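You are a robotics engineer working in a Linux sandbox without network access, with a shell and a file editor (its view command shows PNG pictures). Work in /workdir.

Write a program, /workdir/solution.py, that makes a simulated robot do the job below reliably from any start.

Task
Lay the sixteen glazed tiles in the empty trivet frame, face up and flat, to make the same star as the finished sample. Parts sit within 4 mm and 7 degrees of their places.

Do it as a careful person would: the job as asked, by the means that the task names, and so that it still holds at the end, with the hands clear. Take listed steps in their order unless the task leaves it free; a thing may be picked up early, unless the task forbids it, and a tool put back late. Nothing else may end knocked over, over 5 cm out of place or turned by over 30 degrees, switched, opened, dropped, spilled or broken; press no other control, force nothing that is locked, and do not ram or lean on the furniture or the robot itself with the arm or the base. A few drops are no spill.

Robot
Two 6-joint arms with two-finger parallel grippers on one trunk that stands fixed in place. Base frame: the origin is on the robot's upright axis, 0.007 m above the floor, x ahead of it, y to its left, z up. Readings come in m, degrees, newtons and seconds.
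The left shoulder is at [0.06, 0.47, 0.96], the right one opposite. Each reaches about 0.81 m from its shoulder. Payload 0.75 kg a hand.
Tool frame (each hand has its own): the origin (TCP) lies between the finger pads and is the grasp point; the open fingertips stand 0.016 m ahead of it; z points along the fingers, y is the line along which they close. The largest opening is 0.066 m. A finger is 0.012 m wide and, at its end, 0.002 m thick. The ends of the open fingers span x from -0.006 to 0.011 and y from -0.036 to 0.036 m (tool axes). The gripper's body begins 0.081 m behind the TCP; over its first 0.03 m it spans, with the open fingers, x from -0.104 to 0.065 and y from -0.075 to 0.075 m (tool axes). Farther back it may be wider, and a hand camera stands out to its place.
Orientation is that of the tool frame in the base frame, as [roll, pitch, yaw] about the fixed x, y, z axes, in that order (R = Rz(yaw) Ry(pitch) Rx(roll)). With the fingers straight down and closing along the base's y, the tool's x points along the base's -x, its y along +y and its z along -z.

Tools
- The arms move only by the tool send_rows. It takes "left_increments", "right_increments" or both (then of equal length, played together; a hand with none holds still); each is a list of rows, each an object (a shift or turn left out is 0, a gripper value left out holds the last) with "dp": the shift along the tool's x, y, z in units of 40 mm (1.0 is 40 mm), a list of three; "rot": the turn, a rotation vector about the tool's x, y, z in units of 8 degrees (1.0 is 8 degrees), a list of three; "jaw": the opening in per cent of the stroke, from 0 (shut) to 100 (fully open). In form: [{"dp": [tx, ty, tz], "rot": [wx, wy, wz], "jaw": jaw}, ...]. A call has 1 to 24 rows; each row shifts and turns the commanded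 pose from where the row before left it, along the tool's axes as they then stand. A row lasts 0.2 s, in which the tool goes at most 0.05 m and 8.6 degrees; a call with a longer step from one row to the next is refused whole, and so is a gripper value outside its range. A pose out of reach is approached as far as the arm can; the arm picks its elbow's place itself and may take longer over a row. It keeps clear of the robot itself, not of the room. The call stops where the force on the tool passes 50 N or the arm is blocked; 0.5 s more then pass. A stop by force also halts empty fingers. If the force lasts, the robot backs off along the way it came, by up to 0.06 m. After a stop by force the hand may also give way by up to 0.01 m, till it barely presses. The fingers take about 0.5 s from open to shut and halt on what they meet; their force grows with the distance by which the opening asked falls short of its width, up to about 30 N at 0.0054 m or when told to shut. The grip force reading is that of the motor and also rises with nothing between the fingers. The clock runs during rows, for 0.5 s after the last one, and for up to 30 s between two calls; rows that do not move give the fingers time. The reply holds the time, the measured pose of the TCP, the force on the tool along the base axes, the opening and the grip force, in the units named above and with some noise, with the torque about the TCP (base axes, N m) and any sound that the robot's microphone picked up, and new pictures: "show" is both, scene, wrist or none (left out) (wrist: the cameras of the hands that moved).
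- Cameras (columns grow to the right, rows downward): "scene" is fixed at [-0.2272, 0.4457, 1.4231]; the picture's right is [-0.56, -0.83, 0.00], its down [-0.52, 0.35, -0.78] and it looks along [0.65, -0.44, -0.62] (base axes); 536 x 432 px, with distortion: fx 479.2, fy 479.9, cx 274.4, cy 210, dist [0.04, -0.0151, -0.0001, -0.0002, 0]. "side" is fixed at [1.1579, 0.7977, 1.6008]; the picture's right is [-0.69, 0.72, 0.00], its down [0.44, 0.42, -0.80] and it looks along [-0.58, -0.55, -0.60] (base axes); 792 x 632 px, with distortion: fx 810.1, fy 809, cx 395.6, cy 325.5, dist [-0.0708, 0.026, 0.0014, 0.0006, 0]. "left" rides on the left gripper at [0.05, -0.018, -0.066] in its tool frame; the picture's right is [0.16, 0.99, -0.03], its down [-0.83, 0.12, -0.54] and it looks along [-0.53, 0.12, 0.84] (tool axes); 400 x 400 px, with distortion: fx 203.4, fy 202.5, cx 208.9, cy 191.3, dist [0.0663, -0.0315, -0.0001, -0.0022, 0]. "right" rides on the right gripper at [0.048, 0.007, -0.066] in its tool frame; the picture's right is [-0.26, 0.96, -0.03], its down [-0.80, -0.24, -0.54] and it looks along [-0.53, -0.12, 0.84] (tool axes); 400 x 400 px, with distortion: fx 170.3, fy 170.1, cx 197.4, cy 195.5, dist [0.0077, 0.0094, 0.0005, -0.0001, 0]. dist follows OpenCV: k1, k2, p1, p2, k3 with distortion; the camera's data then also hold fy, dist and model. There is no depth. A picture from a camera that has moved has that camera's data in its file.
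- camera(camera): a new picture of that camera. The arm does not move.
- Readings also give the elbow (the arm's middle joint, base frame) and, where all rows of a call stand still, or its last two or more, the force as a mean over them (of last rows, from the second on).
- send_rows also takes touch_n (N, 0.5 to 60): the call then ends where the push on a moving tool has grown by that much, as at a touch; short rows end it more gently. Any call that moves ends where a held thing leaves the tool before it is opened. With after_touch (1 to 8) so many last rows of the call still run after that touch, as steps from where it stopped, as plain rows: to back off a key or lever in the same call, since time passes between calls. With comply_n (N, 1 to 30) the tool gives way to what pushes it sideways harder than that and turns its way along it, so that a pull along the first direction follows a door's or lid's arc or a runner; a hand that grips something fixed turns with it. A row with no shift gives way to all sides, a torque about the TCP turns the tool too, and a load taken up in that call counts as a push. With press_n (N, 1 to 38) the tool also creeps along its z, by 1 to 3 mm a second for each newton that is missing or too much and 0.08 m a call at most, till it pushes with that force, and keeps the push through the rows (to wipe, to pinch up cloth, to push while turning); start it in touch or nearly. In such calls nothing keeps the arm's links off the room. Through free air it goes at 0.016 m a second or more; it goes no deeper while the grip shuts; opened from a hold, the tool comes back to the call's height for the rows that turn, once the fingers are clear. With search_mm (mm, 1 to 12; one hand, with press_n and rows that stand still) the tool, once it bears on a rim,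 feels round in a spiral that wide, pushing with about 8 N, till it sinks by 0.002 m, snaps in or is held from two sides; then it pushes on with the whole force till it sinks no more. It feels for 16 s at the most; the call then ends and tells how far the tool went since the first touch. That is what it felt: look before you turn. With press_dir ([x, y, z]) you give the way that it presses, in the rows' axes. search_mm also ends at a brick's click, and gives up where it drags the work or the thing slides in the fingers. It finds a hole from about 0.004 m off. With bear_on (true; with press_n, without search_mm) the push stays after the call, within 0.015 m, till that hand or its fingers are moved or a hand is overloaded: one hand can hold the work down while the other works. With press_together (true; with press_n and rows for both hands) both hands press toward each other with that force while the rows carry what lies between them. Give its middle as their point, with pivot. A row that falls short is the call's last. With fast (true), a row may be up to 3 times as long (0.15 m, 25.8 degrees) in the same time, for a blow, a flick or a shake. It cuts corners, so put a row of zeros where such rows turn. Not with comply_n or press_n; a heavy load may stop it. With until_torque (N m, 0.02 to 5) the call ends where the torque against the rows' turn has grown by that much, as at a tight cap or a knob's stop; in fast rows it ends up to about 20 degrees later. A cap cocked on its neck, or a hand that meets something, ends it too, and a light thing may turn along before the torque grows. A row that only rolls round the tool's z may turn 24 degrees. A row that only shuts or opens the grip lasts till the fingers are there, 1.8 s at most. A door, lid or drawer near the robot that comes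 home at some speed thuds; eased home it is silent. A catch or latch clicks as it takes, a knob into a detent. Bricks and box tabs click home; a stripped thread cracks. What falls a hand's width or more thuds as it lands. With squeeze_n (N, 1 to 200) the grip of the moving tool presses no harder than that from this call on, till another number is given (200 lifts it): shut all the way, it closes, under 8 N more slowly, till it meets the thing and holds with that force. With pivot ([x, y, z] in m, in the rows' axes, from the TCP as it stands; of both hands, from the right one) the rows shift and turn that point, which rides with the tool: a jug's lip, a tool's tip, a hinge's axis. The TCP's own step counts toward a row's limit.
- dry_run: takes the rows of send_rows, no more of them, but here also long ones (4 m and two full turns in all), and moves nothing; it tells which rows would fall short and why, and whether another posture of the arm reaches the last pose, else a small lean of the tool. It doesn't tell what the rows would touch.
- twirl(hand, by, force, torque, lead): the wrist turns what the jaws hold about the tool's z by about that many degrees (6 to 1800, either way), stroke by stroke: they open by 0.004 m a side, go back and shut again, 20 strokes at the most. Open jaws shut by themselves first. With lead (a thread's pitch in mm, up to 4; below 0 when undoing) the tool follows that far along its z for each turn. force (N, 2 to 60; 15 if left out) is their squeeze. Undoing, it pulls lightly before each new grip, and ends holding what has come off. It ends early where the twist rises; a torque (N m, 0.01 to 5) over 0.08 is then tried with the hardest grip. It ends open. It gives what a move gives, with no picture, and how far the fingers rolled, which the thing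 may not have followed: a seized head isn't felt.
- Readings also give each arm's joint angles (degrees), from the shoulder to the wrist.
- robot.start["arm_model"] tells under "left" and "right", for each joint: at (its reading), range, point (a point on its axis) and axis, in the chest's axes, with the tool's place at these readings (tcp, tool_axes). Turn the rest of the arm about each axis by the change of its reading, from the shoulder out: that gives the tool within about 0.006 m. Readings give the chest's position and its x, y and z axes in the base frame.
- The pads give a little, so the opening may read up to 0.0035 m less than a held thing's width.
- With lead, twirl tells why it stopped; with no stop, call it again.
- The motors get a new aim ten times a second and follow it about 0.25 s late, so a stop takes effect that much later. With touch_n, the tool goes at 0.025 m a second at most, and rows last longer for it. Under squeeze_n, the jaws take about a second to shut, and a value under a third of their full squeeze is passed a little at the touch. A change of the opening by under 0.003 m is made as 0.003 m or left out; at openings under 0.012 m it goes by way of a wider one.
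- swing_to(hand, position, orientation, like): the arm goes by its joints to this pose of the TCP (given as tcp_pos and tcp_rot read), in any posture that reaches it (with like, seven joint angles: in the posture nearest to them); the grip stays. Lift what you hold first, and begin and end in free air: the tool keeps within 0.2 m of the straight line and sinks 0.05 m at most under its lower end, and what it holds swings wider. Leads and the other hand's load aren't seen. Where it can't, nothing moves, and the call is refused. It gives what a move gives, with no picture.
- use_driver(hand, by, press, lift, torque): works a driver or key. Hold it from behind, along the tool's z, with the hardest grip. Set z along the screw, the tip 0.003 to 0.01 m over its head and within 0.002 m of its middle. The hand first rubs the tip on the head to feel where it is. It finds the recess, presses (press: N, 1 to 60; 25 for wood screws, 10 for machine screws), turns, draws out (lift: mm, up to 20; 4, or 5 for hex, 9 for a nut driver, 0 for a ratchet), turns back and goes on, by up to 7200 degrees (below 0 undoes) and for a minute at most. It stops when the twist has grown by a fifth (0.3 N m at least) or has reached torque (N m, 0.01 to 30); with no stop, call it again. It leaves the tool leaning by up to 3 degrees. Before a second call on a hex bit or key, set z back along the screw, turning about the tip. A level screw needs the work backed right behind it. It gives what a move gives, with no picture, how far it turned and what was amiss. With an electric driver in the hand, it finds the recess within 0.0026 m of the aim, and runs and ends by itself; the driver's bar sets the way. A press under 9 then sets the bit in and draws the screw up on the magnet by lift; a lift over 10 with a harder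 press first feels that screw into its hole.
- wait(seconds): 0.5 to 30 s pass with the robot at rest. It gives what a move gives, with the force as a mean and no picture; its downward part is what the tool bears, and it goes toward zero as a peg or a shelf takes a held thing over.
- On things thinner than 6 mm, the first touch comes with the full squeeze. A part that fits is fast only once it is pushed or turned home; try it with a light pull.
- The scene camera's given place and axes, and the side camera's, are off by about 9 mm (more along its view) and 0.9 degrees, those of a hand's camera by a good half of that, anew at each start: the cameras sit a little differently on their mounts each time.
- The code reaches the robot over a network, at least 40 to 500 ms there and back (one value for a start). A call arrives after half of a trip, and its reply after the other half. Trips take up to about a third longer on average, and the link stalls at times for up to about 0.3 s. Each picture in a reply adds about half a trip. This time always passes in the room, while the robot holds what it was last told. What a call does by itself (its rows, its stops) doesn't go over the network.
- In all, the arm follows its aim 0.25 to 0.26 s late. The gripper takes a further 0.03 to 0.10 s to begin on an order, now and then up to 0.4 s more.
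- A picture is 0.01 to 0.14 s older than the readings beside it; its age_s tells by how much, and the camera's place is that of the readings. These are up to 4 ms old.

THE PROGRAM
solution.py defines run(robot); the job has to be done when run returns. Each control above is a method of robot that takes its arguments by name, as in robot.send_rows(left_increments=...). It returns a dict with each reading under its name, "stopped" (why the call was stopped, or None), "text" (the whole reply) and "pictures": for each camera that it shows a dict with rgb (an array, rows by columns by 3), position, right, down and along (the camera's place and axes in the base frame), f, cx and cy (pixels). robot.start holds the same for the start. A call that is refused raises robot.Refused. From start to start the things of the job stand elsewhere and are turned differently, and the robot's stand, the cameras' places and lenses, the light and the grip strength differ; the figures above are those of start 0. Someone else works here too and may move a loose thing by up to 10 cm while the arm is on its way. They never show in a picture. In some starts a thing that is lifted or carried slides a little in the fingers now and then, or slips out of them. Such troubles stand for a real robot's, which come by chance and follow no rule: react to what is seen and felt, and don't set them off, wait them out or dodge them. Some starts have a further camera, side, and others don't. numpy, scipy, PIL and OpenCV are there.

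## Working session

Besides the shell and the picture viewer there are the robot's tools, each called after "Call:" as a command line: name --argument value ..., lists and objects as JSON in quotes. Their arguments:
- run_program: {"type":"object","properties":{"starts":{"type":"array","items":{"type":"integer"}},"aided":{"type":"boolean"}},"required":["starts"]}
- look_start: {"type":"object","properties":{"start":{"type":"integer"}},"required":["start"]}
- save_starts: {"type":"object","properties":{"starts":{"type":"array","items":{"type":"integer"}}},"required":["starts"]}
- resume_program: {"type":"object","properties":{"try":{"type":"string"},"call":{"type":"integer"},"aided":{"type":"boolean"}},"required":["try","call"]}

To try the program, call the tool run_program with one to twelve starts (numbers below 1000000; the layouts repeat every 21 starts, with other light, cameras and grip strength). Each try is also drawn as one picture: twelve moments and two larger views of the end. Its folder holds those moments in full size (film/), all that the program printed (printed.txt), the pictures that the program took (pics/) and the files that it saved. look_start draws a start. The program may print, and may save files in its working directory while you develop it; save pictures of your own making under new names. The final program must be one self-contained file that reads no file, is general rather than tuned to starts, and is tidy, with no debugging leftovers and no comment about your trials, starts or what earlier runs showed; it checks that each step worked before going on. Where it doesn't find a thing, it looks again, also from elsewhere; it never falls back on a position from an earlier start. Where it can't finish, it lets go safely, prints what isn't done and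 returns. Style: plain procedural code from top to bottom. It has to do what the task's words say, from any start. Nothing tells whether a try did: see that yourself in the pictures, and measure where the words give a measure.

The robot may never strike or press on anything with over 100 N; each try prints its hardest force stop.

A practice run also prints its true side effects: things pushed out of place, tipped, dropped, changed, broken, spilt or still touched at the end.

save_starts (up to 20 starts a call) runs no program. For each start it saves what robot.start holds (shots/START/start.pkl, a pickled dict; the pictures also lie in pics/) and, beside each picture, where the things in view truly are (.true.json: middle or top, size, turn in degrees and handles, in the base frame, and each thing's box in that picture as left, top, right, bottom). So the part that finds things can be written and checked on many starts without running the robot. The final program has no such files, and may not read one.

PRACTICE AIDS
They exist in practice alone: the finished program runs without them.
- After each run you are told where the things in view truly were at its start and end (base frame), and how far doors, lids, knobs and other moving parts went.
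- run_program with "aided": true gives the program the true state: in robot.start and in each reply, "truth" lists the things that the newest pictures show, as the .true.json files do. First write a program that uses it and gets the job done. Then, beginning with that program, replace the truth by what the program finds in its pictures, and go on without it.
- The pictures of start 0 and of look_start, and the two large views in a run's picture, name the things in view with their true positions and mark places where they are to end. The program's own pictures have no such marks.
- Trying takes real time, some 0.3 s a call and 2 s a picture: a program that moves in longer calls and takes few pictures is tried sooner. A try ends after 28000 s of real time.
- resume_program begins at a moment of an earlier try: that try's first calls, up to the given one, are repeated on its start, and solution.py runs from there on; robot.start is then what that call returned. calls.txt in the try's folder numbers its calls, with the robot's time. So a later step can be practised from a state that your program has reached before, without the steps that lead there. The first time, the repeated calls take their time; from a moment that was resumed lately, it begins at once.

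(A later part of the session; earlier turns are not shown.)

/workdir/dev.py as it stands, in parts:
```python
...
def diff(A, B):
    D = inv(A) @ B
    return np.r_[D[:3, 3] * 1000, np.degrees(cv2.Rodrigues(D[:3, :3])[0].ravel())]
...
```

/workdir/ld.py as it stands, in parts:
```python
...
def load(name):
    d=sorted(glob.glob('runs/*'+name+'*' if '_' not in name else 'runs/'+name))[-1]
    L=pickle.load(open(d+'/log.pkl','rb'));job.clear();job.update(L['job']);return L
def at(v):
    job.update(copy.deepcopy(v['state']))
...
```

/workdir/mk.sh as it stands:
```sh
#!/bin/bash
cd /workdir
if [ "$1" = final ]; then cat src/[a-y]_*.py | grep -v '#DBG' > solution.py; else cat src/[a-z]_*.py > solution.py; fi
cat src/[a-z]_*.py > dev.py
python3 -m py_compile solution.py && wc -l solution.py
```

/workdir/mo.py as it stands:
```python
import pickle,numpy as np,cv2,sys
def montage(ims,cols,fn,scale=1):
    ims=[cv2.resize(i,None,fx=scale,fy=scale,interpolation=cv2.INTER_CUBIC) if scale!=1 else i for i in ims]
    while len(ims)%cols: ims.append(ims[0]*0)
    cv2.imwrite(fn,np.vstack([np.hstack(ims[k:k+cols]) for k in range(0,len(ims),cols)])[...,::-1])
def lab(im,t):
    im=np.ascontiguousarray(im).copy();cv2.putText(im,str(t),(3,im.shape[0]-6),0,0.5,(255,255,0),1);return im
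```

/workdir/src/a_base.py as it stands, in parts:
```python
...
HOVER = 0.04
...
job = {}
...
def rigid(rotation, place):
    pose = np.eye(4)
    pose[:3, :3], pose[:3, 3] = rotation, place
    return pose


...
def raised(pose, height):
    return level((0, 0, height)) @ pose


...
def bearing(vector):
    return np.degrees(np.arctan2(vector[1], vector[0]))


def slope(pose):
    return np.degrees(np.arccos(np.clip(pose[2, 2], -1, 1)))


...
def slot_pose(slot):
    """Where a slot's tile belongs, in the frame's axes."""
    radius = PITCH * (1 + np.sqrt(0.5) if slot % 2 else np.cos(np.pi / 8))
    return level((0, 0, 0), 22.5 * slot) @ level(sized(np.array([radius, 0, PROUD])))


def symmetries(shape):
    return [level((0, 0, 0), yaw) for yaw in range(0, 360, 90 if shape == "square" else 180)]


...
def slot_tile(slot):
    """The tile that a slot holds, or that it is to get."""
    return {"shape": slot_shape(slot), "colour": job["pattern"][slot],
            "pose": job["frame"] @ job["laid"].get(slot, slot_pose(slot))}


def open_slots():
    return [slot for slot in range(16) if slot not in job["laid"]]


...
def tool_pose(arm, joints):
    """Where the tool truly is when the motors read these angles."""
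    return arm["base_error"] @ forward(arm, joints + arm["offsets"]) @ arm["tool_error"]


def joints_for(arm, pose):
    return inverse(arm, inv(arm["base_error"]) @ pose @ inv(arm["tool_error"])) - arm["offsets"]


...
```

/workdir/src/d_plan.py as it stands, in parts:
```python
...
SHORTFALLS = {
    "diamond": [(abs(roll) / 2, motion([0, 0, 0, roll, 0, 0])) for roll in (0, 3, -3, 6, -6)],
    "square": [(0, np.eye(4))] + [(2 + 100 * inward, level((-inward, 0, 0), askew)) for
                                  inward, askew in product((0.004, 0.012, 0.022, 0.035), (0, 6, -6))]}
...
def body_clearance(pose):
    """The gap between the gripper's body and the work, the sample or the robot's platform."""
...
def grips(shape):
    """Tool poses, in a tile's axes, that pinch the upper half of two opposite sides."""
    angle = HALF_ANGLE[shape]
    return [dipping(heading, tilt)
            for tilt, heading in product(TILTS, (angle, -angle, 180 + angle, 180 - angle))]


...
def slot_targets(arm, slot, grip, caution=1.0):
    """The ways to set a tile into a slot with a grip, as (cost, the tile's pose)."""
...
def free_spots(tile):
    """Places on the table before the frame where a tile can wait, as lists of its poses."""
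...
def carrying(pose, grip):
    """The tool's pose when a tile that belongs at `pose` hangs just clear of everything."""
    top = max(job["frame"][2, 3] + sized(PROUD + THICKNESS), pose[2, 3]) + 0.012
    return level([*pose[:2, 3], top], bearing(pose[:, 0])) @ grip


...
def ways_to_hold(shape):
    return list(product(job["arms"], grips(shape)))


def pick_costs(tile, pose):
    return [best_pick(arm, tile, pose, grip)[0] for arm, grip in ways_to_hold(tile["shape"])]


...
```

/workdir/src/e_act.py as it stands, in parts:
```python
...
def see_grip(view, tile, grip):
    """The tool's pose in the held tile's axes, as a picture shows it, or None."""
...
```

```bash
cd /workdir && cat src/d_plan.py; cat ld.py; cat ed.py; cat t17.py
```

```text
# ---------------------------------------------------------------------------- choosing moves

TILTS = (12, 18, 24, 30, 34, 38, 42)
# At the edge of reach a diamond may be let go rolled a little, and a square may be set down
# inward and askew, to be pushed home afterwards.  Each entry is a cost and a motion.
SHORTFALLS = {
    "diamond": [(abs(roll) / 2, motion([0, 0, 0, roll, 0, 0])) for roll in (0, 3, -3, 6, -6)],
    "square": [(0, np.eye(4))] + [(2 + 100 * inward, level((-inward, 0, 0), askew)) for
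                                  inward, askew in product((0.004, 0.012, 0.022, 0.035), (0, 6, -6))]}
AWKWARD = 3
RUN_UP = 0.0035


def bench():
    """Level axes on the mat under the sample's middle, with x pointing away from the robot."""
    return level([*job["sample"][:2, 3], mat_height()], bearing(-job["sample"][:, 2]))


def body_clearance(pose):
    """The gap between the gripper's body and the work, the sample or the robot's platform."""
    points = apply(pose, BODY)
    inside = norm(points[:, :2] - job["frame"][:2, 3], axis=1) < sized(FRAME_RADIUS) + 0.015
    gaps = [points[:, 2] - mat_height() - sized(np.where(inside, FRAME_HEIGHT + PROUD, THICKNESS)),
            np.maximum(points[:, 0] - 0.18, points[:, 2] - 0.84)]
    if job["sample"] is not None:
        x, y, z = apply(inv(bench()), np.vstack([points, apply(pose, PINCH)])).T
        gaps.append(np.max([-x - 0.09 + 0.4 * z, np.abs(y) - 0.135, z - 0.26], 0))
    return min(gap.min() for gap in gaps)


def free_gap(points, ignored=None):
    """The least distance from these points to the frame's rim or to a tile."""
    x, y, z = apply(inv(job["frame"]), points).T
    recess = [sized(PITCH) * (1 + np.sqrt(0.5)) - np.abs(about_z(yaw)[:2, :2] @ [x, y]).max(0)
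              for yaw in (22.5, 67.5)]
    gaps = [np.max([np.hypot(x, y) - sized(FRAME_RADIUS), z, *recess], 0)]
    for tile in known_tiles():
        if tile is not ignored and norm(tile["pose"][:3, 3] - points[0]) < 0.14:
            gaps.append(np.maximum(outside(tile, points), apply(inv(tile["pose"]), points)[:, 2]))
    return np.min(gaps)


def strain(arm, pose, caution=1.0):
    """How awkward a pose near the table is for an arm: infinite where it cannot be taken."""
    joints, margin = joints_for(arm, pose), caution * JOINT_MARGIN
    if not (within_limits(joints, margin)
            and within_limits(joints_for(arm, raised(pose, HOVER)), margin)):
        return np.inf
    gap = body_clearance(pose)
    if gap < caution * 0.005:
        return np.inf
    return (20 / (joints[2] - 11)) ** 2 + (12 / joints[4]) ** 2 + (0.01 / gap) ** 2


def dipping(heading, tilt):
    """The tool's pose with the fingertips at the depth of a grip under the origin."""
    axes = leaning(heading, tilt)
    return rigid(axes, [*-(axes @ PINCH)[:2], -GRIP_DEPTH - (FINGER_TIP @ axes[2]).min()])


def grips(shape):
    """Tool poses, in a tile's axes, that pinch the upper half of two opposite sides."""
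    angle = HALF_ANGLE[shape]
    return [dipping(heading, tilt)
            for tilt, heading in product(TILTS, (angle, -angle, 180 + angle, 180 - angle))]


def open_width(tile):
    return sized(WIDTH[tile["shape"]]) + 0.008


def best_pick(arm, tile, pose, grip, caution=1.0):
    """The cost and the tool's pose for taking or leaving a tile at `pose`, if need be askew."""
    for askew in (0, 6, -6):
        tool = pose @ level((0, 0, 0), askew) @ grip
        cost = strain(arm, tool, caution)
        if cost < np.inf:
            gap = free_gap(apply(tool, finger_ends(open_width(tile))), tile)
            return cost + 0.5 * abs(askew) + 1500 * max(0.003 - gap, 0), tool
    return np.inf, None


def hemmed_in(slot):
    return any((slot + turn) % 16 in job["laid"] for turn in (1, -1))


def slot_targets(arm, slot, grip, caution=1.0):
    """The ways to set a tile into a slot with a grip, as (cost, the tile's pose)."""
    shape, targets = slot_shape(slot), []
    for symmetry in symmetries(shape):
        for extra, shortfall in SHORTFALLS[shape][:1 if slot % 2 and hemmed_in(slot) else None]:
            pose = job["frame"] @ slot_pose(slot) @ shortfall @ symmetry
            cost = extra + strain(arm, raised(pose @ grip, 0.003), caution)
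            if cost < np.inf:
                targets.append((cost, pose))
                break
    return targets


def free_spots(tile):
    """Places on the table before the frame where a tile can wait, as lists of its poses."""
    for aside in (0, 0.09, -0.09, 0.18, -0.18):
        spot = job["frame"][:3, 3] + bench()[:3, :3] @ [-0.2, aside, 0]
        poses = [level([*spot[:2], mat_height() + sized(THICKNESS)], yaw)
                 for yaw in range(0, 360, 15)]
        yield [pose for pose in poses if free_gap(apply(pose, girth(tile["shape"])), tile) > 0.015]


def carrying(pose, grip):
    """The tool's pose when a tile that belongs at `pose` hangs just clear of everything."""
    top = max(job["frame"][2, 3] + sized(PROUD + THICKNESS), pose[2, 3]) + 0.012
    return level([*pose[:2, 3], top], bearing(pose[:, 0])) @ grip


def cheapest(moves):
    return min(filter(None, moves), key=lambda move: move["cost"], default=None)


def best_move(ways, pose, picks, targets):
    """The cheapest of the (arm, grip) ways to bring a tile from `pose` to a target, or None."""
    moves = [{"cost": first + second, "arm": arm, "grip": grip, "target": target}
             for (arm, grip), first, options in zip(ways, picks, targets)
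             for second, target in options if first + second < np.inf]
    for move in sorted(moves, key=lambda move: move["cost"]):
        if route(move["arm"], carrying(pose, move["grip"]),
                 carrying(move["target"], move["grip"]), 1.0):
            return move
    return None


def ways_to_hold(shape):
    return list(product(job["arms"], grips(shape)))


def pick_costs(tile, pose):
    return [best_pick(arm, tile, pose, grip)[0] for arm, grip in ways_to_hold(tile["shape"])]


def relay_move(tile, picks, targets):
    """A move to a free spot from which one of the arms can bring the tile to its slot."""
    ways, moves = ways_to_hold(tile["shape"]), []
    for poses in free_spots(tile) if min(picks) < np.inf else []:
        for pose in poses:
            costs = pick_costs(tile, pose)
            onward = best_move(ways, pose, costs, targets)
            if onward:
                moves.append(best_move(ways, tile["pose"], picks,
                                       [[(cost + onward["cost"], pose)] for cost in costs]))
        if any(moves):
            break
    return cheapest(moves)


def side_of(shape, pose, side):
    """The ends and the normal of the side that faces a quadrant of a tile's axes."""
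    mirror = [*side, 1]
    normal = about_z(90 - HALF_ANGLE[shape])[:, 0] * mirror
    return apply(pose, corners(shape)[[1, 0]] * mirror), pose[:3, :3] @ normal


def pushed_pose(tile, point, shift):
    """Where a tile slides and turns to when a point of it is pushed by `shift`."""
    lever = np.cross(point - tile["pose"][:3, 3], shift)[2] / norm(shift)
    share = FOOT_RADIUS ** 2 / (FOOT_RADIUS ** 2 + lever ** 2)
    turn = np.degrees(share * norm(shift) * lever / FOOT_RADIUS ** 2)
    return level(share * shift) @ tile["pose"] @ level((0, 0, 0), turn)


def best_push(tile, point, shift):
    """The cheapest way to push a point on a tile's edge with shut fingers, or None."""
    pushes, way = [], shift / norm(shift)
    for turn, tilt in product(range(-180, 180, 15), TILTS):
        tool = dipping(bearing(way) + turn, tilt)
        tips = apply(tool, finger_ends(0))
        tips = tips[tips[:, 2] < 0] * [1, 1, 0]
        touch = level(point - tips[tips @ way > (tips @ way).max() - 0.0003].mean(0)) @ tool
        start, end = level(-RUN_UP * way) @ touch, level(shift) @ touch
        for arm in job["arms"]:
            cost = max(strain(arm, start), strain(arm, end)) + max(abs(turn) / 90 - 1, 0)
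            pushes.append({"cost": cost, "arm": arm, "start": start, "end": end, "tile": tile,
                           "target": pushed_pose(tile, point, shift)})
    for push in sorted(pushes, key=lambda push: push["cost"]):
        if push["cost"] < np.inf and free_gap(apply(push["start"], finger_ends(0))) > 0.001:
            return push
    return None


def best_drag(tile):
    """A way to draw a loose tile along by its top to where it is easy to grip, or None."""
    presses = [(arm, level(tile["pose"][:3, 3] + [0, 0, GRIP_DEPTH]) @ dipping(heading, tilt))
               for arm, heading, tilt in product(job["arms"], range(0, 360, 6), TILTS + (45,))]
    presses = sorted(presses, key=lambda press: strain(*press))[:12]
    drags = []
    for length in (0.02, 0.04, 0.06, 0.085, 0.11):
        for shift in (about_z(heading)[:, 0] * length for heading in range(0, 360, 20)):
            poses = [level(share * shift) @ tile["pose"] for share in (0.25, 0.5, 0.75, 1)]
            if min(free_gap(apply(pose, girth(tile["shape"])), tile) for pose in poses) < -0.001:
                continue
            cost = min(pick_costs(tile, poses[-1]))
            for arm, start in presses if cost < AWKWARD / 2 else []:
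                end = level(shift) @ start
                effort = strain(arm, start) + strain(arm, end)
                if effort < np.inf and route(arm, start, end):
                    drags.append({"cost": cost + effort, "arm": arm, "start": start, "end": end,
                                  "tile": tile, "target": poses[-1]})
        if drags:
            break
    return cheapest(drags)


def seating_push(tolerance):
    """A push on the laid tile that juts farthest into an open slot, or None if none is needed."""
    options = []
    for slot, hand in product(job["laid"], (1, -1)):
        tile = slot_tile(slot)
        ends, normal = side_of(tile["shape"], tile["pose"], (-1, hand))
        border, across = side_of(tile["shape"], job["frame"] @ slot_pose(slot), (-1, hand))
        juts = (ends - border) @ across
        if juts.max() > tolerance and (slot + hand * (2 - slot % 2)) % 16 not in job["laid"]:
            options.append((juts, slot, tile, ends, normal))
    for juts, slot, tile, ends, normal in sorted(options, key=lambda option: -option[0].max()):
        balance = 0.5 if slot % 2 else 0.15
        ideal = balance + 0.45 * (juts[1] - juts[0]) / max(np.interp(balance, (0, 1), juts), 5e-4)
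        for share in sorted((np.clip(ideal, 0.15, 0.8), 0.15, 0.3, 0.5), key=lambda s: abs(s - ideal)):
            stroke = np.clip(np.interp(share, (0, 1), juts) + 0.0002, 0.0005, 0.012)
            push = best_push(tile, ends[0] + share * (ends[1] - ends[0]), -stroke * normal)
            if push:
                dbg("SEAT", slot, juts * 1000, ideal, share)  #DBG
                return dict(push, slot=slot)
    return None


def next_move():
    """Share the loose tiles out among the open slots and choose what to do first.

    A tile astray on the frame goes first, then the squares, the hardest to reach before the
    others, and last the diamonds, side by side.
    """
    slots, tiles = open_slots(), job["loose"]
    targets = [[slot_targets(arm, slot, grip) for arm, grip in ways_to_hold(slot_shape(slot))]
               for slot in slots]
    picks = [pick_costs(tile, tile["pose"]) for tile in tiles]
    costs, moves = np.full((len(slots), len(tiles)), 1000.0), {}
    for (row, slot), (column, tile) in product(enumerate(slots), enumerate(tiles)):
        if kind(tile) == kind(slot_tile(slot)):
            move = best_move(ways_to_hold(tile["shape"]), tile["pose"], picks[column], targets[row])
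            moves[row, column], costs[row, column] = move, move["cost"] if move else 12

    def urgency(pair):
        slot = slots[pair[0]]
        if over_frame(tiles[pair[1]]["pose"]):
            return 1000
        if slot % 2:
            return 100 + min((cost for own in targets[pair[0]] for cost, _ in own), default=0)
        beside = any((slot + turn) % 16 in job["laid"] for turn in (2, -2))
        return 20 * beside - costs[pair]

    pairs = [pair for pair in zip(*linear_sum_assignment(costs)) if pair in moves]
    for row, column in sorted(pairs, key=urgency, reverse=True):
        if min(picks[column]) > AWKWARD and job["drags"] < 12:
            drag = best_drag(tiles[column])
            if drag:
                return drag
        if moves[row, column]:
            return dict(moves[row, column], tile=tiles[column], slot=slots[row])
        move = relay_move(tiles[column], picks[column], targets[row])
        if move:
            return dict(move, tile=tiles[column], slot=None)
    return None


from dev import *
from mo import *
import glob,dev
def load(name):
    d=sorted(glob.glob('runs/*'+name+'*' if '_' not in name else 'runs/'+name))[-1]
    L=pickle.load(open(d+'/log.pkl','rb'));job.clear();job.update(L['job']);return L
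def at(v):
    job.update(copy.deepcopy(v['state']))
def poly(im,v,P,col=(0,255,255),k=1):
    uv=project(v,apply(inv(camera(v)),P));cv2.polylines(im,[np.clip(np.round(((uv+0.5)*k-0.5)*16),-1e6,1e6).astype('i4')],True,col,1,cv2.LINE_AA,4)
if __name__=='__main__':
    L=load(sys.argv[1]);ix=eval('np.r_[%s]'%sys.argv[2]);cols=int(sys.argv[3]) if len(sys.argv)>3 else 4
    montage([lab(L['views'][i]['rgb'],'%d %s'%(i,L['views'][i]['tag'])) for i in ix],min(cols,len(ix)),'v/z.png',float(sys.argv[4]) if len(sys.argv)>4 else 1)
import re
def sub(fn,old,new,n=1):
    p='/workdir/src/'+fn;s=open(p).read()
    assert s.count(old)==n,(fn,old,s.count(old))
    open(p,'w').write(s.replace(old,new))
def fun(fn,name,new):
    """replace top-level function `name` by text `new`"""
    p='/workdir/src/'+fn;s=open(p).read()
    m=re.search(r'^def %s\(.*?(?=^\n\n|\Z)'%name,s,re.S|re.M)
    assert m,name
    new=new.strip('\n')
    open(p,'w').write(s[:m.start()]+(new+'\n'+s[m.end():] if new else s[m.end()+2:]))
from dev import *
import json,glob
import dev
SM=pickle.load(open('samples.pkl','rb'))
def setup(i):
    seed=i;i%=21
    th=json.load(open(glob.glob(f'shots/{i}/pics/*side.true.json')[0]))['things'];fr=th[0]
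    job.update(scale=fr['size'][0]/.25,frame=level([*fr['centre'][:2],fr['foot_top_z'][1]],fr['yaw']),laid={},drags=0,arms=[dict(name=h,side=sd,shoulder=SHOULDER*[1,sd,1],offsets=np.zeros(6),tool_error=np.eye(4)) for h,sd in(('left',1),('right',-1))])
    job['sample']=SM[i]
    job['pattern']=['blue','red','white','green','blue','yellow','white','green']*2
    job['loose']=[dict(colour=t['name'].split()[0],shape=t['name'].split()[1],pose=level([*t['centre'][:2],t['foot_top_z'][1]],t['yaw'])) for t in th[1:]]
    if seed>20:
        r=np.random.default_rng(seed)
        for a in job['arms']: a['offsets']=r.normal(size=6)*[1.2,.3,.5,2.8,2,2.2];a['base_error']=level(r.normal(size=3)*[.003,.003,.005])
    else:
        for a in job['arms']: a['base_error']=np.eye(4)
if __name__=='__main__':
  for i in map(int,sys.argv[1:]):
    setup(i)
    o=[];t=time.time()
    while 1:
        m=next_move()
        if not m or len(o)>30: break
        forget(m['tile']);x='' if 'grip' in m else 'P'
        if m.get('slot') is None: job['loose'].append(dict(m['tile'],pose=m['target']))
        else:
            s=m['slot'];note_laid(s,inv(job['frame'])@m['target'])
            j=apart(job['laid'][s],slot_pose(s));x='(%.0f)'%(j*1000) if j>.001 else ''
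            for side in (1,-1):
                job['laid'][s]=level(side_of(slot_shape(s),slot_pose(s),(-1,side))[1]*.002)@slot_pose(s)
                if (s+side*(2-s%2))%16 not in job['laid'] and not seating_push(.0018): x+='!'
            job['laid'][s]=slot_pose(s)
        o.append('%s%s/%.1f%s'%(m['arm']['name'][0],'*' if m.get('slot') is None else m['slot'],m['cost'],x))
    print(i,len(job['loose']),' '.join(x for x in o if '*' in x or '(' in x or '!' in x or float(x.split('/')[1][:3])>2),'%.0fs'%(time.time()-t),flush=True)
```

```bash
cd /workdir && ./mk.sh
```

```text
1534 solution.py
```

Call:
run_program --starts '[11,4]'

```text
start 11: the program ran to its end; ended at 1065 s after 921 calls; force stops 0; side effects: none; picture: runs/017_start11/film.png
truly, at the start (base frame, m): empty trivet frame middle [0.545, 0.024, 0.763], turned -51.0 degrees; green square tile middle [0.669, 0.303, 0.761], turned -20.0 degrees; red square tile middle [0.508, 0.287, 0.761], turned 124.0 degrees; green square tile middle [0.413, 0.218, 0.761], turned -38.0 degrees; yellow square tile middle [0.613, 0.285, 0.761], turned -31.0 degrees; green square tile middle [0.674, -0.128, 0.761], turned -88.0 degrees; red square tile middle [0.503, -0.216, 0.761], turned 126.0 degrees; green square tile middle [0.435, -0.21, 0.761], turned 106.0 degrees; yellow square tile middle [0.602, -0.123, 0.761], turned 167.0 degrees; blue diamond tile middle [0.523, 0.217, 0.761], turned -39.0 degrees; white diamond tile middle [0.58, -0.253, 0.761], turned -82.0 degrees; blue diamond tile middle [0.668, 0.204, 0.761], turned -97.0 degrees; white diamond tile middle [0.529, -0.124, 0.761], turned 178.0 degrees; blue diamond tile middle [0.432, 0.314, 0.761], turned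 74.0 degrees; white diamond tile middle [0.598, 0.218, 0.761], turned -145.0 degrees; blue diamond tile middle [0.661, -0.217, 0.761], turned 0.0 degrees
truly, at the end (base frame, m): empty trivet frame middle [0.545, 0.024, 0.763], turned -51.0 degrees; green square tile middle [0.578, 0.085, 0.768], turned -29.0 degrees; red square tile middle [0.611, 0.043, 0.768], turned 16.0 degrees; green square tile middle [0.485, 0.057, 0.768], turned 61.0 degrees; yellow square tile middle [0.526, 0.09, 0.768], turned -74.0 degrees; green square tile middle [0.512, -0.036, 0.768], turned -29.0 degrees; red square tile middle [0.48, 0.005, 0.768], turned 106.0 degrees; green square tile middle [0.606, -0.008, 0.768], turned 152.0 degrees; yellow square tile middle [0.565, -0.042, 0.768], turned -164.0 degrees; blue diamond tile middle [0.521, 0.054, 0.768], turned -51.0 degrees; white diamond tile middle [0.541, -0.013, 0.768], turned -96.0 degrees; blue diamond tile middle [0.668, 0.204, 0.761], turned -97.0 degrees; white diamond tile middle [0.508, 0.029, 0.768], turned 173.0 degrees; blue diamond tile middle [0.568, -0.005, 0.768], turned -51.0 degrees; white diamond tile middle [0.582, 0.021, 0.768], turned 173.0 degrees; blue diamond tile middle [0.516, 0.001, 0.768], turned 38.0 degrees
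Not done: 1 of the sixteen tiles are not laid; the remaining tiles cannot be found or reached.
real 905 s, cpu 34 s, 112 views

start 4: the program ran to its end; ended at 330 s after 245 calls; force stops 0; side effects: ts tile4 is still touched; picture: runs/017_start4/film.png
truly, at the start (base frame, m): empty trivet frame middle [0.468, 0.082, 0.758], turned -60.0 degrees; green square tile middle [0.549, -0.097, 0.756], turned -15.0 degrees; red square tile middle [0.543, 0.338, 0.756], turned 118.0 degrees; green square tile middle [0.377, 0.226, 0.756], turned -136.0 degrees; yellow square tile middle [0.602, 0.329, 0.756], turned -51.0 degrees; green square tile middle [0.624, -0.07, 0.756], turned 167.0 degrees; red square tile middle [0.392, -0.213, 0.756], turned -97.0 degrees; green square tile middle [0.472, -0.196, 0.756], turned 139.0 degrees; yellow square tile middle [0.427, 0.354, 0.756], turned -112.0 degrees; blue diamond tile middle [0.466, 0.225, 0.756], turned 180.0 degrees; white diamond tile middle [0.568, -0.206, 0.756], turned 2.0 degrees; blue diamond tile middle [0.601, 0.242, 0.756], turned -52.0 degrees; white diamond tile middle [0.46, -0.115, 0.756], turned -84.0 degrees; blue diamond tile middle [0.365, 0.316, 0.756], turned 124.0 degrees; white diamond tile middle [0.63, -0.172, 0.756], turned 102.0 degrees; blue diamond tile middle [0.533, 0.283, 0.756], turned -30.0 degrees
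truly, at the end (base frame, m): empty trivet frame middle [0.468, 0.082, 0.758], turned -60.0 degrees; green square tile middle [0.549, -0.097, 0.756], turned -15.0 degrees; red square tile middle [0.536, 0.09, 0.764], turned 8.0 degrees; green square tile middle [0.377, 0.226, 0.756], turned -136.0 degrees; yellow square tile middle [0.602, 0.329, 0.756], turned -51.0 degrees; green square tile middle [0.333, -0.348, 1.025], turned -27.0 degrees; red square tile middle [0.392, -0.213, 0.756], turned -97.0 degrees; green square tile middle [0.472, -0.196, 0.756], turned 139.0 degrees; yellow square tile middle [0.427, 0.354, 0.756], turned -112.0 degrees; blue diamond tile middle [0.466, 0.225, 0.756], turned 180.0 degrees; white diamond tile middle [0.568, -0.206, 0.756], turned 2.0 degrees; blue diamond tile middle [0.601, 0.242, 0.756], turned -52.0 degrees; white diamond tile middle [0.46, -0.115, 0.756], turned -84.0 degrees; blue diamond tile middle [0.365, 0.316, 0.756], turned 124.0 degrees; white diamond tile middle [0.63, -0.172, 0.756], turned 102.0 degrees; blue diamond tile middle [0.533, 0.283, 0.756], turned -30.0 degrees
Not done: 15 of the sixteen tiles are not laid; there is no free place to leave a tile.
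real 258 s, cpu 12 s, 32 views
```

```bash
cd /workdir && cut -c1-220 runs/017_start4/dbg.txt; echo; grep -vE "lowered|  frame|  held|  shut|  tile|  laid" runs/017_start11/dbg.txt | cut -c1-220
```

```text
[10|54] mount left [ 1.32  1.74 -4.99] 1.00 0.00 0.14
[20|98] mount right [-0.31  5.25 -1.56] 1.00 -0.89 0.15
[20|98] calib [471.06  80.63 768.25] -2.72 [-0.11 -0.22  0.27  0.09 -0.1  -0.04  0.88  0.35 -0.55 -1.97 -0.86 -1.08 -0.55  0.22 -0.16  0.04 -0.14  0.01] [ 0.08  0.23 -0.29  0.24  0.59 -0.02 -0.54 -0.35 -0.37  0.68  0.58 
[21|108] sample [0.28 0.02 0.12] [-0.81 -0.07  0.58] ['white', 'red', 'blue', 'green', 'white', 'yellow', 'blue', 'green', 'white', 'red', 'blue', 'green', 'white', 'yellow', 'blue', 'green']
[21|108] Counter({('diamond', 'blue'): 4, ('square', 'green'): 4, ('diamond', 'white'): 4, ('square', 'yellow'): 2, ('square', 'red'): 2})
[21|108] MOVE left ('square', 'red') slot 1 cost 2.78 tilt 18.00
[22|116]   tile [ 0.96  1.34  0.06  0.06  0.05 -0.66] 1.00 0.24 0.19
[22|124]   lowered [-0.01 -0.28 -0.18] 0
[22|125]   shut 38.00 39.40 32.10
[23|129]   held 0 [ 0.24 -0.14  0.03  1.72  0.18  0.34] 1.00 0.02 0.18
[24|136]   held 0 [ 0.01  0.28 -0.   -0.67 -0.34 -0.29] 1.00 0.00 0.14
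[24|136]   frame 6 0.11 [ 0.03  0.15  0.03  0.01  0.01 -0.  ]
[24|148]   lowered [-0.14  0.57 -0.68] 0
[25|149]   held 0 [ 0.07 -0.01  0.02 -0.2  -0.21  0.29] 1.00 0.03 0.14
[25|149]   in [-0.45 -0.01  4.45 -0.36  0.51  0.35] 4.70
[26|154]   frame 6 0.08 [-0.02 -0.23 -0.1   0.04  0.02  0.03]
[26|154]   laid 1:-3.6,0.2,6.2
[26|154] SEAT 1 [4.68 0.39] -0.26 0.15
[26|154] PUSH left ('square', 'red') 1 0.20 tilt 18.00 [ 2.34 -2.34  0.    0.    0.   -3.86]
[26|167]   lowered [-0.38 -0.8  -0.04] 0
[26|171]   pushed [-0.02 -0.44  0.95 -0.19 -0.09  0.31]
[27|177]   frame 3 0.06 [-0.17 -0.03 -0.22 -0.01  0.02 -0.  ]
[27|177]   laid 1:-1.4,-2.6,1.2
[27|177] SEAT 1 [2.37 3.19] 0.63 0.63
[27|177] PUSH left ('square', 'red') 1 0.22 tilt 18.00 [ 2.1   2.1   0.    0.    0.   -1.31]
[27|190]   lowered [-0.56  0.3  -0.03] 0
[27|194]   pushed [ 0.04  1.18  0.38  0.11 -0.62  0.01]
[28|201]   frame 6 0.05 [ 0.18  0.14 -0.08  0.02 -0.01  0.03]
[28|201]   laid 1:-1.0,-2.4,0.7
[28|201] SEAT 1 [2.16 2.64] 0.59 0.59
[28|201] PUSH left ('square', 'red') 1 0.22 tilt 18.00 [ 1.84  1.84  0.    0.    0.   -0.77]
[28|212]   lowered [-0.12 -1.05  0.09] 0
[28|216]   pushed [-0.19 -0.21  0.62  0.08 -0.44  0.24]
[29|223]   frame 6 0.05 [-0.01  0.07 -0.13  0.01  0.02 -0.01]
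[29|223]   laid 1:0.2,-1.3,0.4
[29|223] MOVE right ('square', 'green') slot 15 cost 3.17 tilt 42.00
[30|229]   tile [-0.16  0.38  0.04  0.09  0.06  0.01] 1.00 0.14 0.20
[30|237]   lowered [-1.41 -0.53 -1.77] 0
[30|238]   shut 38.00 39.40 32.40
[31|242]   held 0 [ 0.18  0.13 -0.3   0.67  1.36 -0.55] 1.00 -0.35 0.27
[31|242]   FAILED 0.04

[10|54] mount left [ 1.5   0.33 -5.34] 1.00 -0.10 0.15
[20|98] mount right [-2.16 -0.09 -9.26] 1.00 0.11 0.14
[20|98] calib [548.24  23.47 771.63] -2.83 [-0.1  -0.79  0.17  0.12 -0.43 -0.04  1.01  0.27  0.31 -2.73 -1.75 -2.73 -0.51 -0.07 -0.27 -0.12 -0.12  0.03] [ 0.08  0.8  -0.2  -0.04  0.11 -0.01 -0.3  -0.4   0.42  0.38 -0.85 
[21|108] sample [0.26 0.01 0.12] [-0.82  0.    0.58] ['white', 'red', 'blue', 'green', 'white', 'yellow', 'blue', 'green', 'white', 'red', 'blue', 'green', 'white', 'yellow', 'blue', 'green']
[21|108] Counter({('square', 'green'): 4, ('diamond', 'blue'): 4, ('diamond', 'white'): 4, ('square', 'red'): 2, ('square', 'yellow'): 2})
[21|108] MOVE right ('square', 'green') slot 15 cost 2.78 tilt 42.00
[25|150]   in [-0.02  0.56  3.54 -0.58 -1.92  0.17] 4.47
[26|155] MOVE left ('square', 'red') slot 1 cost 0.90 tilt 34.00
[30|193]   in [-0.37  0.46  3.94 -1.51 -0.51 -0.31] 4.67
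[31|198] DRAG right ('square', 'yellow') 0.89 tilt 24.00 [  6.95 -39.39   0.  ]
[33|227] TRACK ('square', 'yellow') [ 0.61 -0.16  0.77]
[36|240]   stray 22 [  0.9    4.32  61.12 -15.15  13.61] [  0.9    3.86  61.12 -15.15  13.59] [  0.9    0.85  61.12 -15.14  13.63]
[36|240] MOVE right ('square', 'yellow') slot 13 cost 0.74 tilt 24.00
[40|274]   in [-0.21 -0.13  6.01  0.2  -2.57 -0.8 ] 7.26
[41|279] MOVE left ('square', 'green') slot 3 cost 0.69 tilt 30.00
[45|323]   in [-0.69  0.27  4.71 -0.36 -1.6  -0.36] 5.49
[46|328] SEAT 1 [0.8  1.46] 0.76 0.76
[46|328] PUSH left ('square', 'red') 1 0.38 tilt 34.00 [ 0.92 -0.92  0.    0.    0.    1.13]
[46|347]   pushed [-0.08  0.07  0.51 -0.19 -0.38 -0.14]
[47|353] MOVE right ('square', 'green') slot 11 cost 1.19 tilt 34.00
[51|394]   in [-0.19  0.37  5.59 -0.34  0.17 -0.48] 5.76
[52|399] MOVE right ('square', 'red') slot 9 cost 0.43 tilt 24.00
[56|435]   in [-0.49  0.41  6.25 -0.63 -1.73 -0.41] 7.09
[57|440] MOVE left ('square', 'yellow') slot 5 cost 0.41 tilt 18.00
[61|479]   in [-0.13 -0.35  6.53 -0.06  0.51  0.17] 6.78
[62|484] MOVE left ('square', 'green') slot 7 cost 0.34 tilt 18.00
[64|503]   FAILED 0.00
[64|504] STOPPED stopped (left hand): the held thing left the tool; the commanded pose is now the measured one
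[64|505] TRACK ('square', 'green') [0.42 0.22 0.8 ]
[67|525]   stray 27 [ 1.    0.33 42.17 21.71 14.05] [ 1.    2.85 42.17 21.7  14.26] [ 1.    0.36 42.17 21.71 14.06]
[70|540] MOVE left ('square', 'green') slot 7 cost 0.33 tilt 18.00
[74|584]   in [ 0.26  0.38  3.8  -0.55  0.32  0.38] 4.07
[75|589] SEAT 3 [0.74 1.27] 0.74 0.74
[75|589] PUSH left ('square', 'green') 3 0.27 tilt 24.00 [ 0.84 -0.84  0.    0.    0.    0.93]
[75|606]   pushed [ 0.01  0.69  0.31  0.14 -0.52  0.01]
[76|612] MOVE left ('diamond', 'blue') slot 6 cost 0.46 tilt 18.00
[80|646]   in [ 0.32 -0.06  9.48  0.67  0.36 -0.09] 9.70
[81|651] MOVE right ('diamond', 'white') slot 8 cost 0.83 tilt 30.00
[85|693]   in [ 0.16  0.06  8.13 -1.23  0.32 -0.04] 8.45
[86|698] MOVE right ('diamond', 'blue') slot 10 cost 0.83 tilt 30.00
[90|740]   in [-0.05  0.5  10.02 -0.13 -0.06 -0.5 ] 10.06
[91|745] MOVE right ('diamond', 'white') slot 12 cost 0.55 tilt 30.00
[95|782]   in [-0.26  0.21 10.39 -1.07 -0.    0.07] 10.67
[96|787] MOVE left ('diamond', 'blue') slot 14 cost 0.74 tilt 34.00
[100|828]   in [ 0.6  -0.01  9.87  0.04  0.6   0.31] 10.25
[101|833] MOVE left ('diamond', 'white') slot 0 cost 0.83 tilt 30.00
[105|869]   in [-0.12  1.28  8.11 -0.96 -1.63 -0.32] 9.13
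[106|874] MOVE right ('diamond', 'white') slot 4 cost 2.77 tilt 42.00
[110|915]   in [-0.19  0.24 10.25 -1.19 -0.29 -0.12] 10.56
```

```bash
cd /workdir && cat > t31.py <<'E'
from ld import *
L=load('017_start11')
print(job['loose'], open_slots())
t=job['loose'][0];s=open_slots()[0]
print(slot_tile(s))
ways=ways_to_hold('diamond')
pk=pick_costs(t,t['pose'])
for (arm,g),p in zip(ways,pk):
    tg=slot_targets(arm,s,g)
    if p<np.inf or tg: print(arm['name'],'tilt %.0f head %.0f'%(180-slope(g),bearing(g[:,2])),'pick %.2f'%p,[round(c,2) for c,_ in tg])
for (arm,g) in ways:
  for sym in symmetries('diamond'):
    P=raised(slot_tile(s)['pose']@sym@g,.003)
    j=joints_for(arm,P)
    if j[2]>14: print(arm['name'],'tilt %.0f head %.0f'%(180-slope(g),bearing(P[:,2])),j,joints_for(arm,raised(P,HOVER)),body_clearance(P))
for a in job['arms']: print(a['offsets'])
E
OMP_NUM_THREADS=1 python3 t31.py
```

```text
[{'shape': 'diamond', 'colour': 'blue', 'pose': array([[ 0.12, -0.99,  0.  ,  0.67],
       [ 0.99,  0.12,  0.  ,  0.2 ],
       [-0.  ,  0.  ,  1.  ,  0.77],
       [ 0.  ,  0.  ,  0.  ,  1.  ]]), 'misfit': np.float64(0.06960594274568488), 'support': np.float64(1.0), 'swell': np.float64(0.2580829908959928), 'rms': np.float64(0.12966189184396093), 'hsv': (np.float32(233.81233), np.float32(0.83921146), np.float32(3.5008826))}] [2]
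{'shape': 'diamond', 'colour': 'blue', 'pose': array([[ 0.78, -0.63,  0.  ,  0.58],
       [ 0.63,  0.78,  0.  ,  0.05],
       [ 0.  ,  0.  ,  1.  ,  0.78],
       [ 0.  ,  0.  ,  0.  ,  1.  ]])}
left tilt 30 head -22 pick inf [np.float64(3.89)]
left tilt 30 head 158 pick inf [np.float64(3.89)]
left tilt 34 head -22 pick inf [np.float64(3.75)]
left tilt 34 head -158 pick 3.65 []
left tilt 34 head 158 pick inf [np.float64(3.75)]
left tilt 38 head -22 pick inf [np.float64(3.91)]
left tilt 38 head -158 pick 3.69 []
left tilt 38 head 158 pick inf [np.float64(3.91)]
left tilt 42 head -23 pick inf [np.float64(6.73)]
left tilt 42 head -158 pick 1.90 []
left tilt 42 head 158 pick inf [np.float64(6.73)]
left tilt 38 head 16 [  48.91   74.26   23.11  -34.01   71.14 -101.62] [  48.88   70.64   22.73  -33.19   74.34 -104.15] 0.021757987643294868
left tilt 38 head 16 [  48.91   74.26   23.11  -34.01   71.14 -101.62] [  48.88   70.64   22.73  -33.19   74.34 -104.15] 0.021757987643294868
left tilt 42 head 16 [ 49.91  72.24  29.07 -39.41  67.9  -96.48] [ 49.89  68.15  29.58 -38.42  70.56 -99.07] 0.011558116765601395
left tilt 42 head 16 [ 49.91  72.24  29.07 -39.41  67.9  -96.48] [ 49.89  68.15  29.58 -38.42  70.56 -99.07] 0.011558116765601395
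right tilt 38 head 61 [ 41.59  74.33  23.49  16.45  47.75 151.42] [ 41.59  70.74  23.06  15.46  51.61 152.92] 0.021757987643294868
right tilt 38 head 61 [ 41.59  74.33  23.49  16.45  47.75 151.42] [ 41.59  70.74  23.06  15.46  51.61 152.92] 0.021757987643294868
right tilt 42 head 61 [ 41.22  69.33  35.54  22.51  37.8  145.03] [ 41.22  65.28  35.88  20.77  41.23 147.25] 0.011558116765601395
right tilt 42 head 61 [ 41.22  69.33  35.54  22.51  37.8  145.03] [ 41.22  65.28  35.88  20.77  41.23 147.25] 0.011558116765601395
[ 1.01  0.27  0.31 -2.73 -1.75 -2.73]
[-0.3  -0.4   0.42  0.38 -0.85  0.96]
```

```bash
cd /workdir && cat > t31.py <<'E'
from ld import *
L=load('017_start11')
print([ (j['range']) for j in L['start']['arm_model']['left']['joints']] if 'joints' in L['start']['arm_model']['left'] else L['start']['arm_model']['left'])
t=job['loose'][0];s=open_slots()[0]
ways=ways_to_hold('diamond')
pk=pick_costs(t,t['pose'])
tg=[slot_targets(arm,s,g) for arm,g in ways]
for (arm,g),o in zip(ways,tg):
    for c,p in o: print(joints_for(arm,carrying(p,g)))
for poses in free_spots(t):
    print(len(poses),[round(min(pick_costs(t,p)),1) for p in poses[:12]])
L=load('017_start4')
arm=job['arms'][1]
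v=L['views'][31];at(v)
tile=dict(shape='square',colour='green')
v0=L['views'][30]
g=grips('square')[-4]
job['reading']['right_gripper_width']=.038
g=see_grip(v,tile,g);print(diff(grips('square')[-4],g))
for sym in symmetries('square'):
  for e,sh in SHORTFALLS['square']:
    P=raised(job['frame']@slot_pose(15)@sh@sym@g,.003)
    j=joints_for(arm,P)
    if j[2]>25: print(e,'tilt %.0f head %.0f'%(180-slope(P),bearing(P[:,2])),j,body_clearance(P))
for poses in free_spots(tile):
    print(len(poses),[round(body_clearance(p@g)*1000,1) for p in poses])
E
OMP_NUM_THREADS=1 python3 t31.py
```

```text
{'at': [50.48, 8.25, 0.01, 82.19, 0.07, 90.39, 50.23], 'range': [[-175.0, 175.0], [-104.0, 70.0], [0.0, 0.0], [2.0, 178.0], [-175.0, 175.0], [-105.0, 126.0], [-175.0, 175.0]], 'point': [[0.06, 0.47, -0.048], [0.06, 0.47, 0.0], [0.06, 0.47, 0.0], [0.1249, 0.3913, 0.2883], [0.2522, 0.237, 0.2868], [0.3158, 0.1599, 0.2861], [0.3147, 0.161, 0.1813]], 'axis': [[0.0, 0.0, -1.0], [0.7714, 0.6363, 0.0], [0.0, 0.0, 0.0], [0.7714, 0.6363, 0.0], [-0.6363, 0.7714, 0.0076], [0.7714, 0.6363, -0.0011], [0.01, -0.0104, 0.9999]], 'slides': [False, False, False, False, False, False, False], 'tcp': [0.3139, 0.162, 0.0863], 'tool_axes': [[-1.0, 0.0036, 0.0093], [0.0037, 0.9999, 0.0103], [-0.0092, 0.0104, -0.9999]]}
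[  46.77   76.62   10.91  -24.27   81.03 -111.06]
[  46.77   76.62   10.91  -24.27   81.03 -111.06]
[  47.85   77.34   10.91  -28.33   79.37 -108.98]
[  47.85   77.34   10.91  -28.33   79.37 -108.98]
[  48.89   71.94   23.48  -33.59   72.7  -102.87]
[  48.89   71.94   23.48  -33.59   72.7  -102.87]
[ 49.9   69.75  29.74 -38.89  69.24 -97.81]
[ 49.9   69.75  29.74 -38.89  69.24 -97.81]
24 [np.float64(0.2), np.float64(0.2), np.float64(0.2), np.float64(0.2), np.float64(0.2), np.float64(0.2), np.float64(0.2), np.float64(0.2), np.float64(0.2), np.float64(0.2), np.float64(0.2), np.float64(0.2)]
24 [np.float64(0.1), np.float64(0.1), np.float64(0.1), np.float64(0.1), np.float64(0.1), np.float64(0.1), np.float64(0.1), np.float64(0.1), np.float64(0.1), np.float64(0.1), np.float64(0.1), np.float64(0.1)]
24 [np.float64(0.1), np.float64(0.2), np.float64(0.2), np.float64(0.2), np.float64(0.2), np.float64(0.2), np.float64(0.1), np.float64(0.1), np.float64(0.1), np.float64(0.1), np.float64(0.1), np.float64(0.1)]
24 [np.float64(0.1), np.float64(0.1), np.float64(0.1), np.float64(0.1), np.float64(0.1), np.float64(0.1), np.float64(0.1), np.float64(0.1), np.float64(0.1), np.float64(0.1), np.float64(0.1), np.float64(0.1)]
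24 [np.float64(0.1), np.float64(0.1), np.float64(0.1), np.float64(0.1), np.float64(0.1), np.float64(0.1), np.float64(0.1), np.float64(0.1), np.float64(0.1), np.float64(0.1), np.float64(0.1), np.float64(0.1)]
[-1.14  0.13 -1.    0.38 -0.2  -0.15]
0 tilt 42 head 8 [  57.3    66.56   42.37  -42.71   48.83 -107.23] 0.012024400993834356
2.4 tilt 42 head 8 [  57.69   66.68   42.14  -42.76   49.17 -106.97] 0.012024400993834356
2.4 tilt 42 head 14 [  56.63   63.21   49.24  -42.74   42.08 -110.5 ] 0.012024400993834356
2.4 tilt 42 head 2 [  58.6    71.86   31.57  -41.96   57.57 -105.19] 0.012024400993834356
3.2 tilt 42 head 8 [  58.47   66.94   41.62  -42.84   49.86 -106.48] 0.012024400993834356
3.2 tilt 42 head 14 [  57.42   63.38   48.9   -42.91   42.7  -109.85] 0.012024400993834356
3.2 tilt 42 head 2 [  59.37   72.34   30.62  -41.95   58.42 -104.9 ] 0.012024400993834356
4.199999999999999 tilt 42 head 8 [  59.45   67.34   40.83  -42.89   50.77 -105.93] 0.012024400993834356
4.199999999999999 tilt 42 head 14 [  58.42   63.65   48.37  -43.09   43.51 -109.12] 0.012024400993834356
4.199999999999999 tilt 42 head 2 [  60.32   73.06   29.18  -41.88   59.57 -104.64] 0.012024400993834356
5.5 tilt 42 head 8 [  60.71   67.96   39.59  -42.89   52.04 -105.33] 0.012024400993834356
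5.5 tilt 42 head 14 [  59.71   64.08   47.53  -43.23   44.63 -108.26] 0.012024400993834356
5.5 tilt 42 head 2 [  61.55   74.26   26.76  -41.71   61.29 -104.52] 0.012024400993834356
2.4 tilt 42 head 92 [ 38.44  69.87  35.2   39.67  54.87 110.48] 0.01995273678430467
3.2 tilt 42 head 92 [ 39.19  69.03  36.93  39.88  53.72 110.45] 0.01995273678430467
4.199999999999999 tilt 42 head 98 [ 39.3   74.76  25.26  38.93  62.   109.82] 0.01995273678430467
4.199999999999999 tilt 42 head 92 [ 40.14  68.11  38.83  40.1   52.38 110.51] 0.01995273678430467
5.5 tilt 42 head 98 [ 40.51  72.79  29.3   39.37  59.65 109.35] 0.01995273678430467
5.5 tilt 42 head 92 [ 41.38  67.09  40.94  40.31  50.78 110.75] 0.01995273678430467
24 [np.float64(-66.3), np.float64(-48.2), np.float64(-19.0), np.float64(8.8), np.float64(8.8), np.float64(0.6), np.float64(0.6), np.float64(0.6), np.float64(0.6), np.float64(0.6), np.float64(0.6), np.float64(0.9), np.float64(0.9), np.float64(1.1), np.float64(8.8), np.float64(8.8), np.float64(-20.7), np.float64(-49.5), np.float64(-66.8), np.float64(-66.8), np.float64(-66.8), np.float64(-60.0), np.float64(-66.3), np.float64(-66.3)]
24 [np.float64(-66.3), np.float64(-55.8), np.float64(-26.6), np.float64(8.8), np.float64(0.6), np.float64(0.6), np.float64(0.6), np.float64(0.6), np.float64(0.6), np.float64(0.9), np.float64(0.9), np.float64(1.1), np.float64(1.1), np.float64(8.8), np.float64(8.8), np.float64(8.2), np.float64(-28.3), np.float64(-57.1), np.float64(-66.8), np.float64(-66.8), np.float64(-66.8), np.float64(-66.7), np.float64(-66.3), np.float64(-66.3)]
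24 [np.float64(-60.3), np.float64(-40.6), np.float64(-11.3), np.float64(8.8), np.float64(8.8), np.float64(8.8), np.float64(8.8), np.float64(0.6), np.float64(0.6), np.float64(0.6), np.float64(0.6), np.float64(0.6), np.float64(0.9), np.float64(0.9), np.float64(1.1), np.float64(1.1), np.float64(-13.0), np.float64(-41.8), np.float64(-61.0), np.float64(-66.8), np.float64(-66.0), np.float64(-52.4), np.float64(-66.3), np.float64(-66.3)]
24 [np.float64(-66.3), np.float64(-63.4), np.float64(-34.2), np.float64(2.3), np.float64(0.6), np.float64(0.6), np.float64(0.6), np.float64(0.9), np.float64(1.1), np.float64(1.1), np.float64(8.8), np.float64(8.8), np.float64(8.8), np.float64(8.8), np.float64(8.8), np.float64(0.6), np.float64(-35.9), np.float64(-64.7), np.float64(-66.8), np.float64(-66.8), np.float64(-66.8), np.float64(-66.8), np.float64(-66.5), np.float64(-66.3)]
24 [np.float64(-52.6), np.float64(-32.9), np.float64(-3.7), np.float64(8.8), np.float64(8.8), np.float64(8.8), np.float64(8.8), np.float64(8.8), np.float64(8.8), np.float64(0.6), np.float64(0.6), np.float64(0.6), np.float64(0.6), np.float64(0.9), np.float64(1.1), np.float64(1.1), np.float64(-5.4), np.float64(-34.2), np.float64(-53.4), np.float64(-61.6), np.float64(-58.4), np.float64(-44.8), np.float64(-58.8), np.float64(-61.4)]
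```

```bash
cd /workdir && cat >> t31.py <<'E'
print('----')
print(v0['joints'],v['joints'])
T=tool_pose(arm,v['joints'])
for c,p in slot_targets(arm,15,g,.5):
    E=carrying(p,g)
    turn = Rotation.from_matrix(E[:3, :3] @ T[:3, :3].T).as_rotvec()
    print(c)
    for s in np.linspace(0,1,5): print(joints_for(arm,rigid(cv2.Rodrigues(s*turn)[0]@T[:3,:3],T[:3,3]+s*(E-T)[:3,3])))
print([ (t['tag'],t['aim']) for t in L['trace'][-6:]])
E
OMP_NUM_THREADS=1 python3 t31.py | sed -n '/----/,$p'; tail -8 runs/017_start4/calls.txt | cut -c1-250
```

```text
----
[  36.36   53.31   63.12   -7.92   21.54 -169.1 ] [  36.44   53.92   63.28   -7.81   21.25 -168.88]
1.158381538718754
[  36.44   53.92   63.28   -7.81   21.25 -168.88]
[  41.96   54.02   63.14  -26.09   24.15 -143.35]
[  47.38   55.54   60.12  -36.63   30.7  -125.76]
[  52.53   58.67   53.83  -40.92   39.5  -114.98]
[  57.33   64.12   42.84  -41.63   50.33 -108.91]
4.096047222458534
[  36.44   53.92   63.28   -7.81   21.25 -168.88]
[ 36.7   53.68  63.72  17.6   22.46 156.64]
[ 37.13  55.34  60.31  33.    29.95 132.41]
[ 37.92  59.18  52.5   38.52  40.97 118.8 ]
[ 39.21  66.57  37.49  39.02  55.16 111.96]
[('step', array([  36.42,   55.65,   62.23,   -8.98,   18.92, -167.69])), ('creep', array([  36.75,   55.96,   63.75,  -10.65,   17.16, -165.77])), ('creep', array([  36.23,   56.66,   62.53,   -9.19,   17.6 , -167.56])), ('creep', array([  36.62,   57.21,   62.06,  -10.11,   17.58, -166.4 ])), ('step', array([  36.28,   51.49,   63.09,   -7.96,   21.32, -168.76])), ('step', array([  36.52,   47.57,   62.05,   -6.59,   25.83, -170.18]))]
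238 319.4 s send_rows
239 320.5 s swing_to
240 321.6 s swing_to
241 323.0 s wait
242 323.4 s camera
243 324.7 s swing_to
244 326.0 s wait
245 329.6 s swing_to
```

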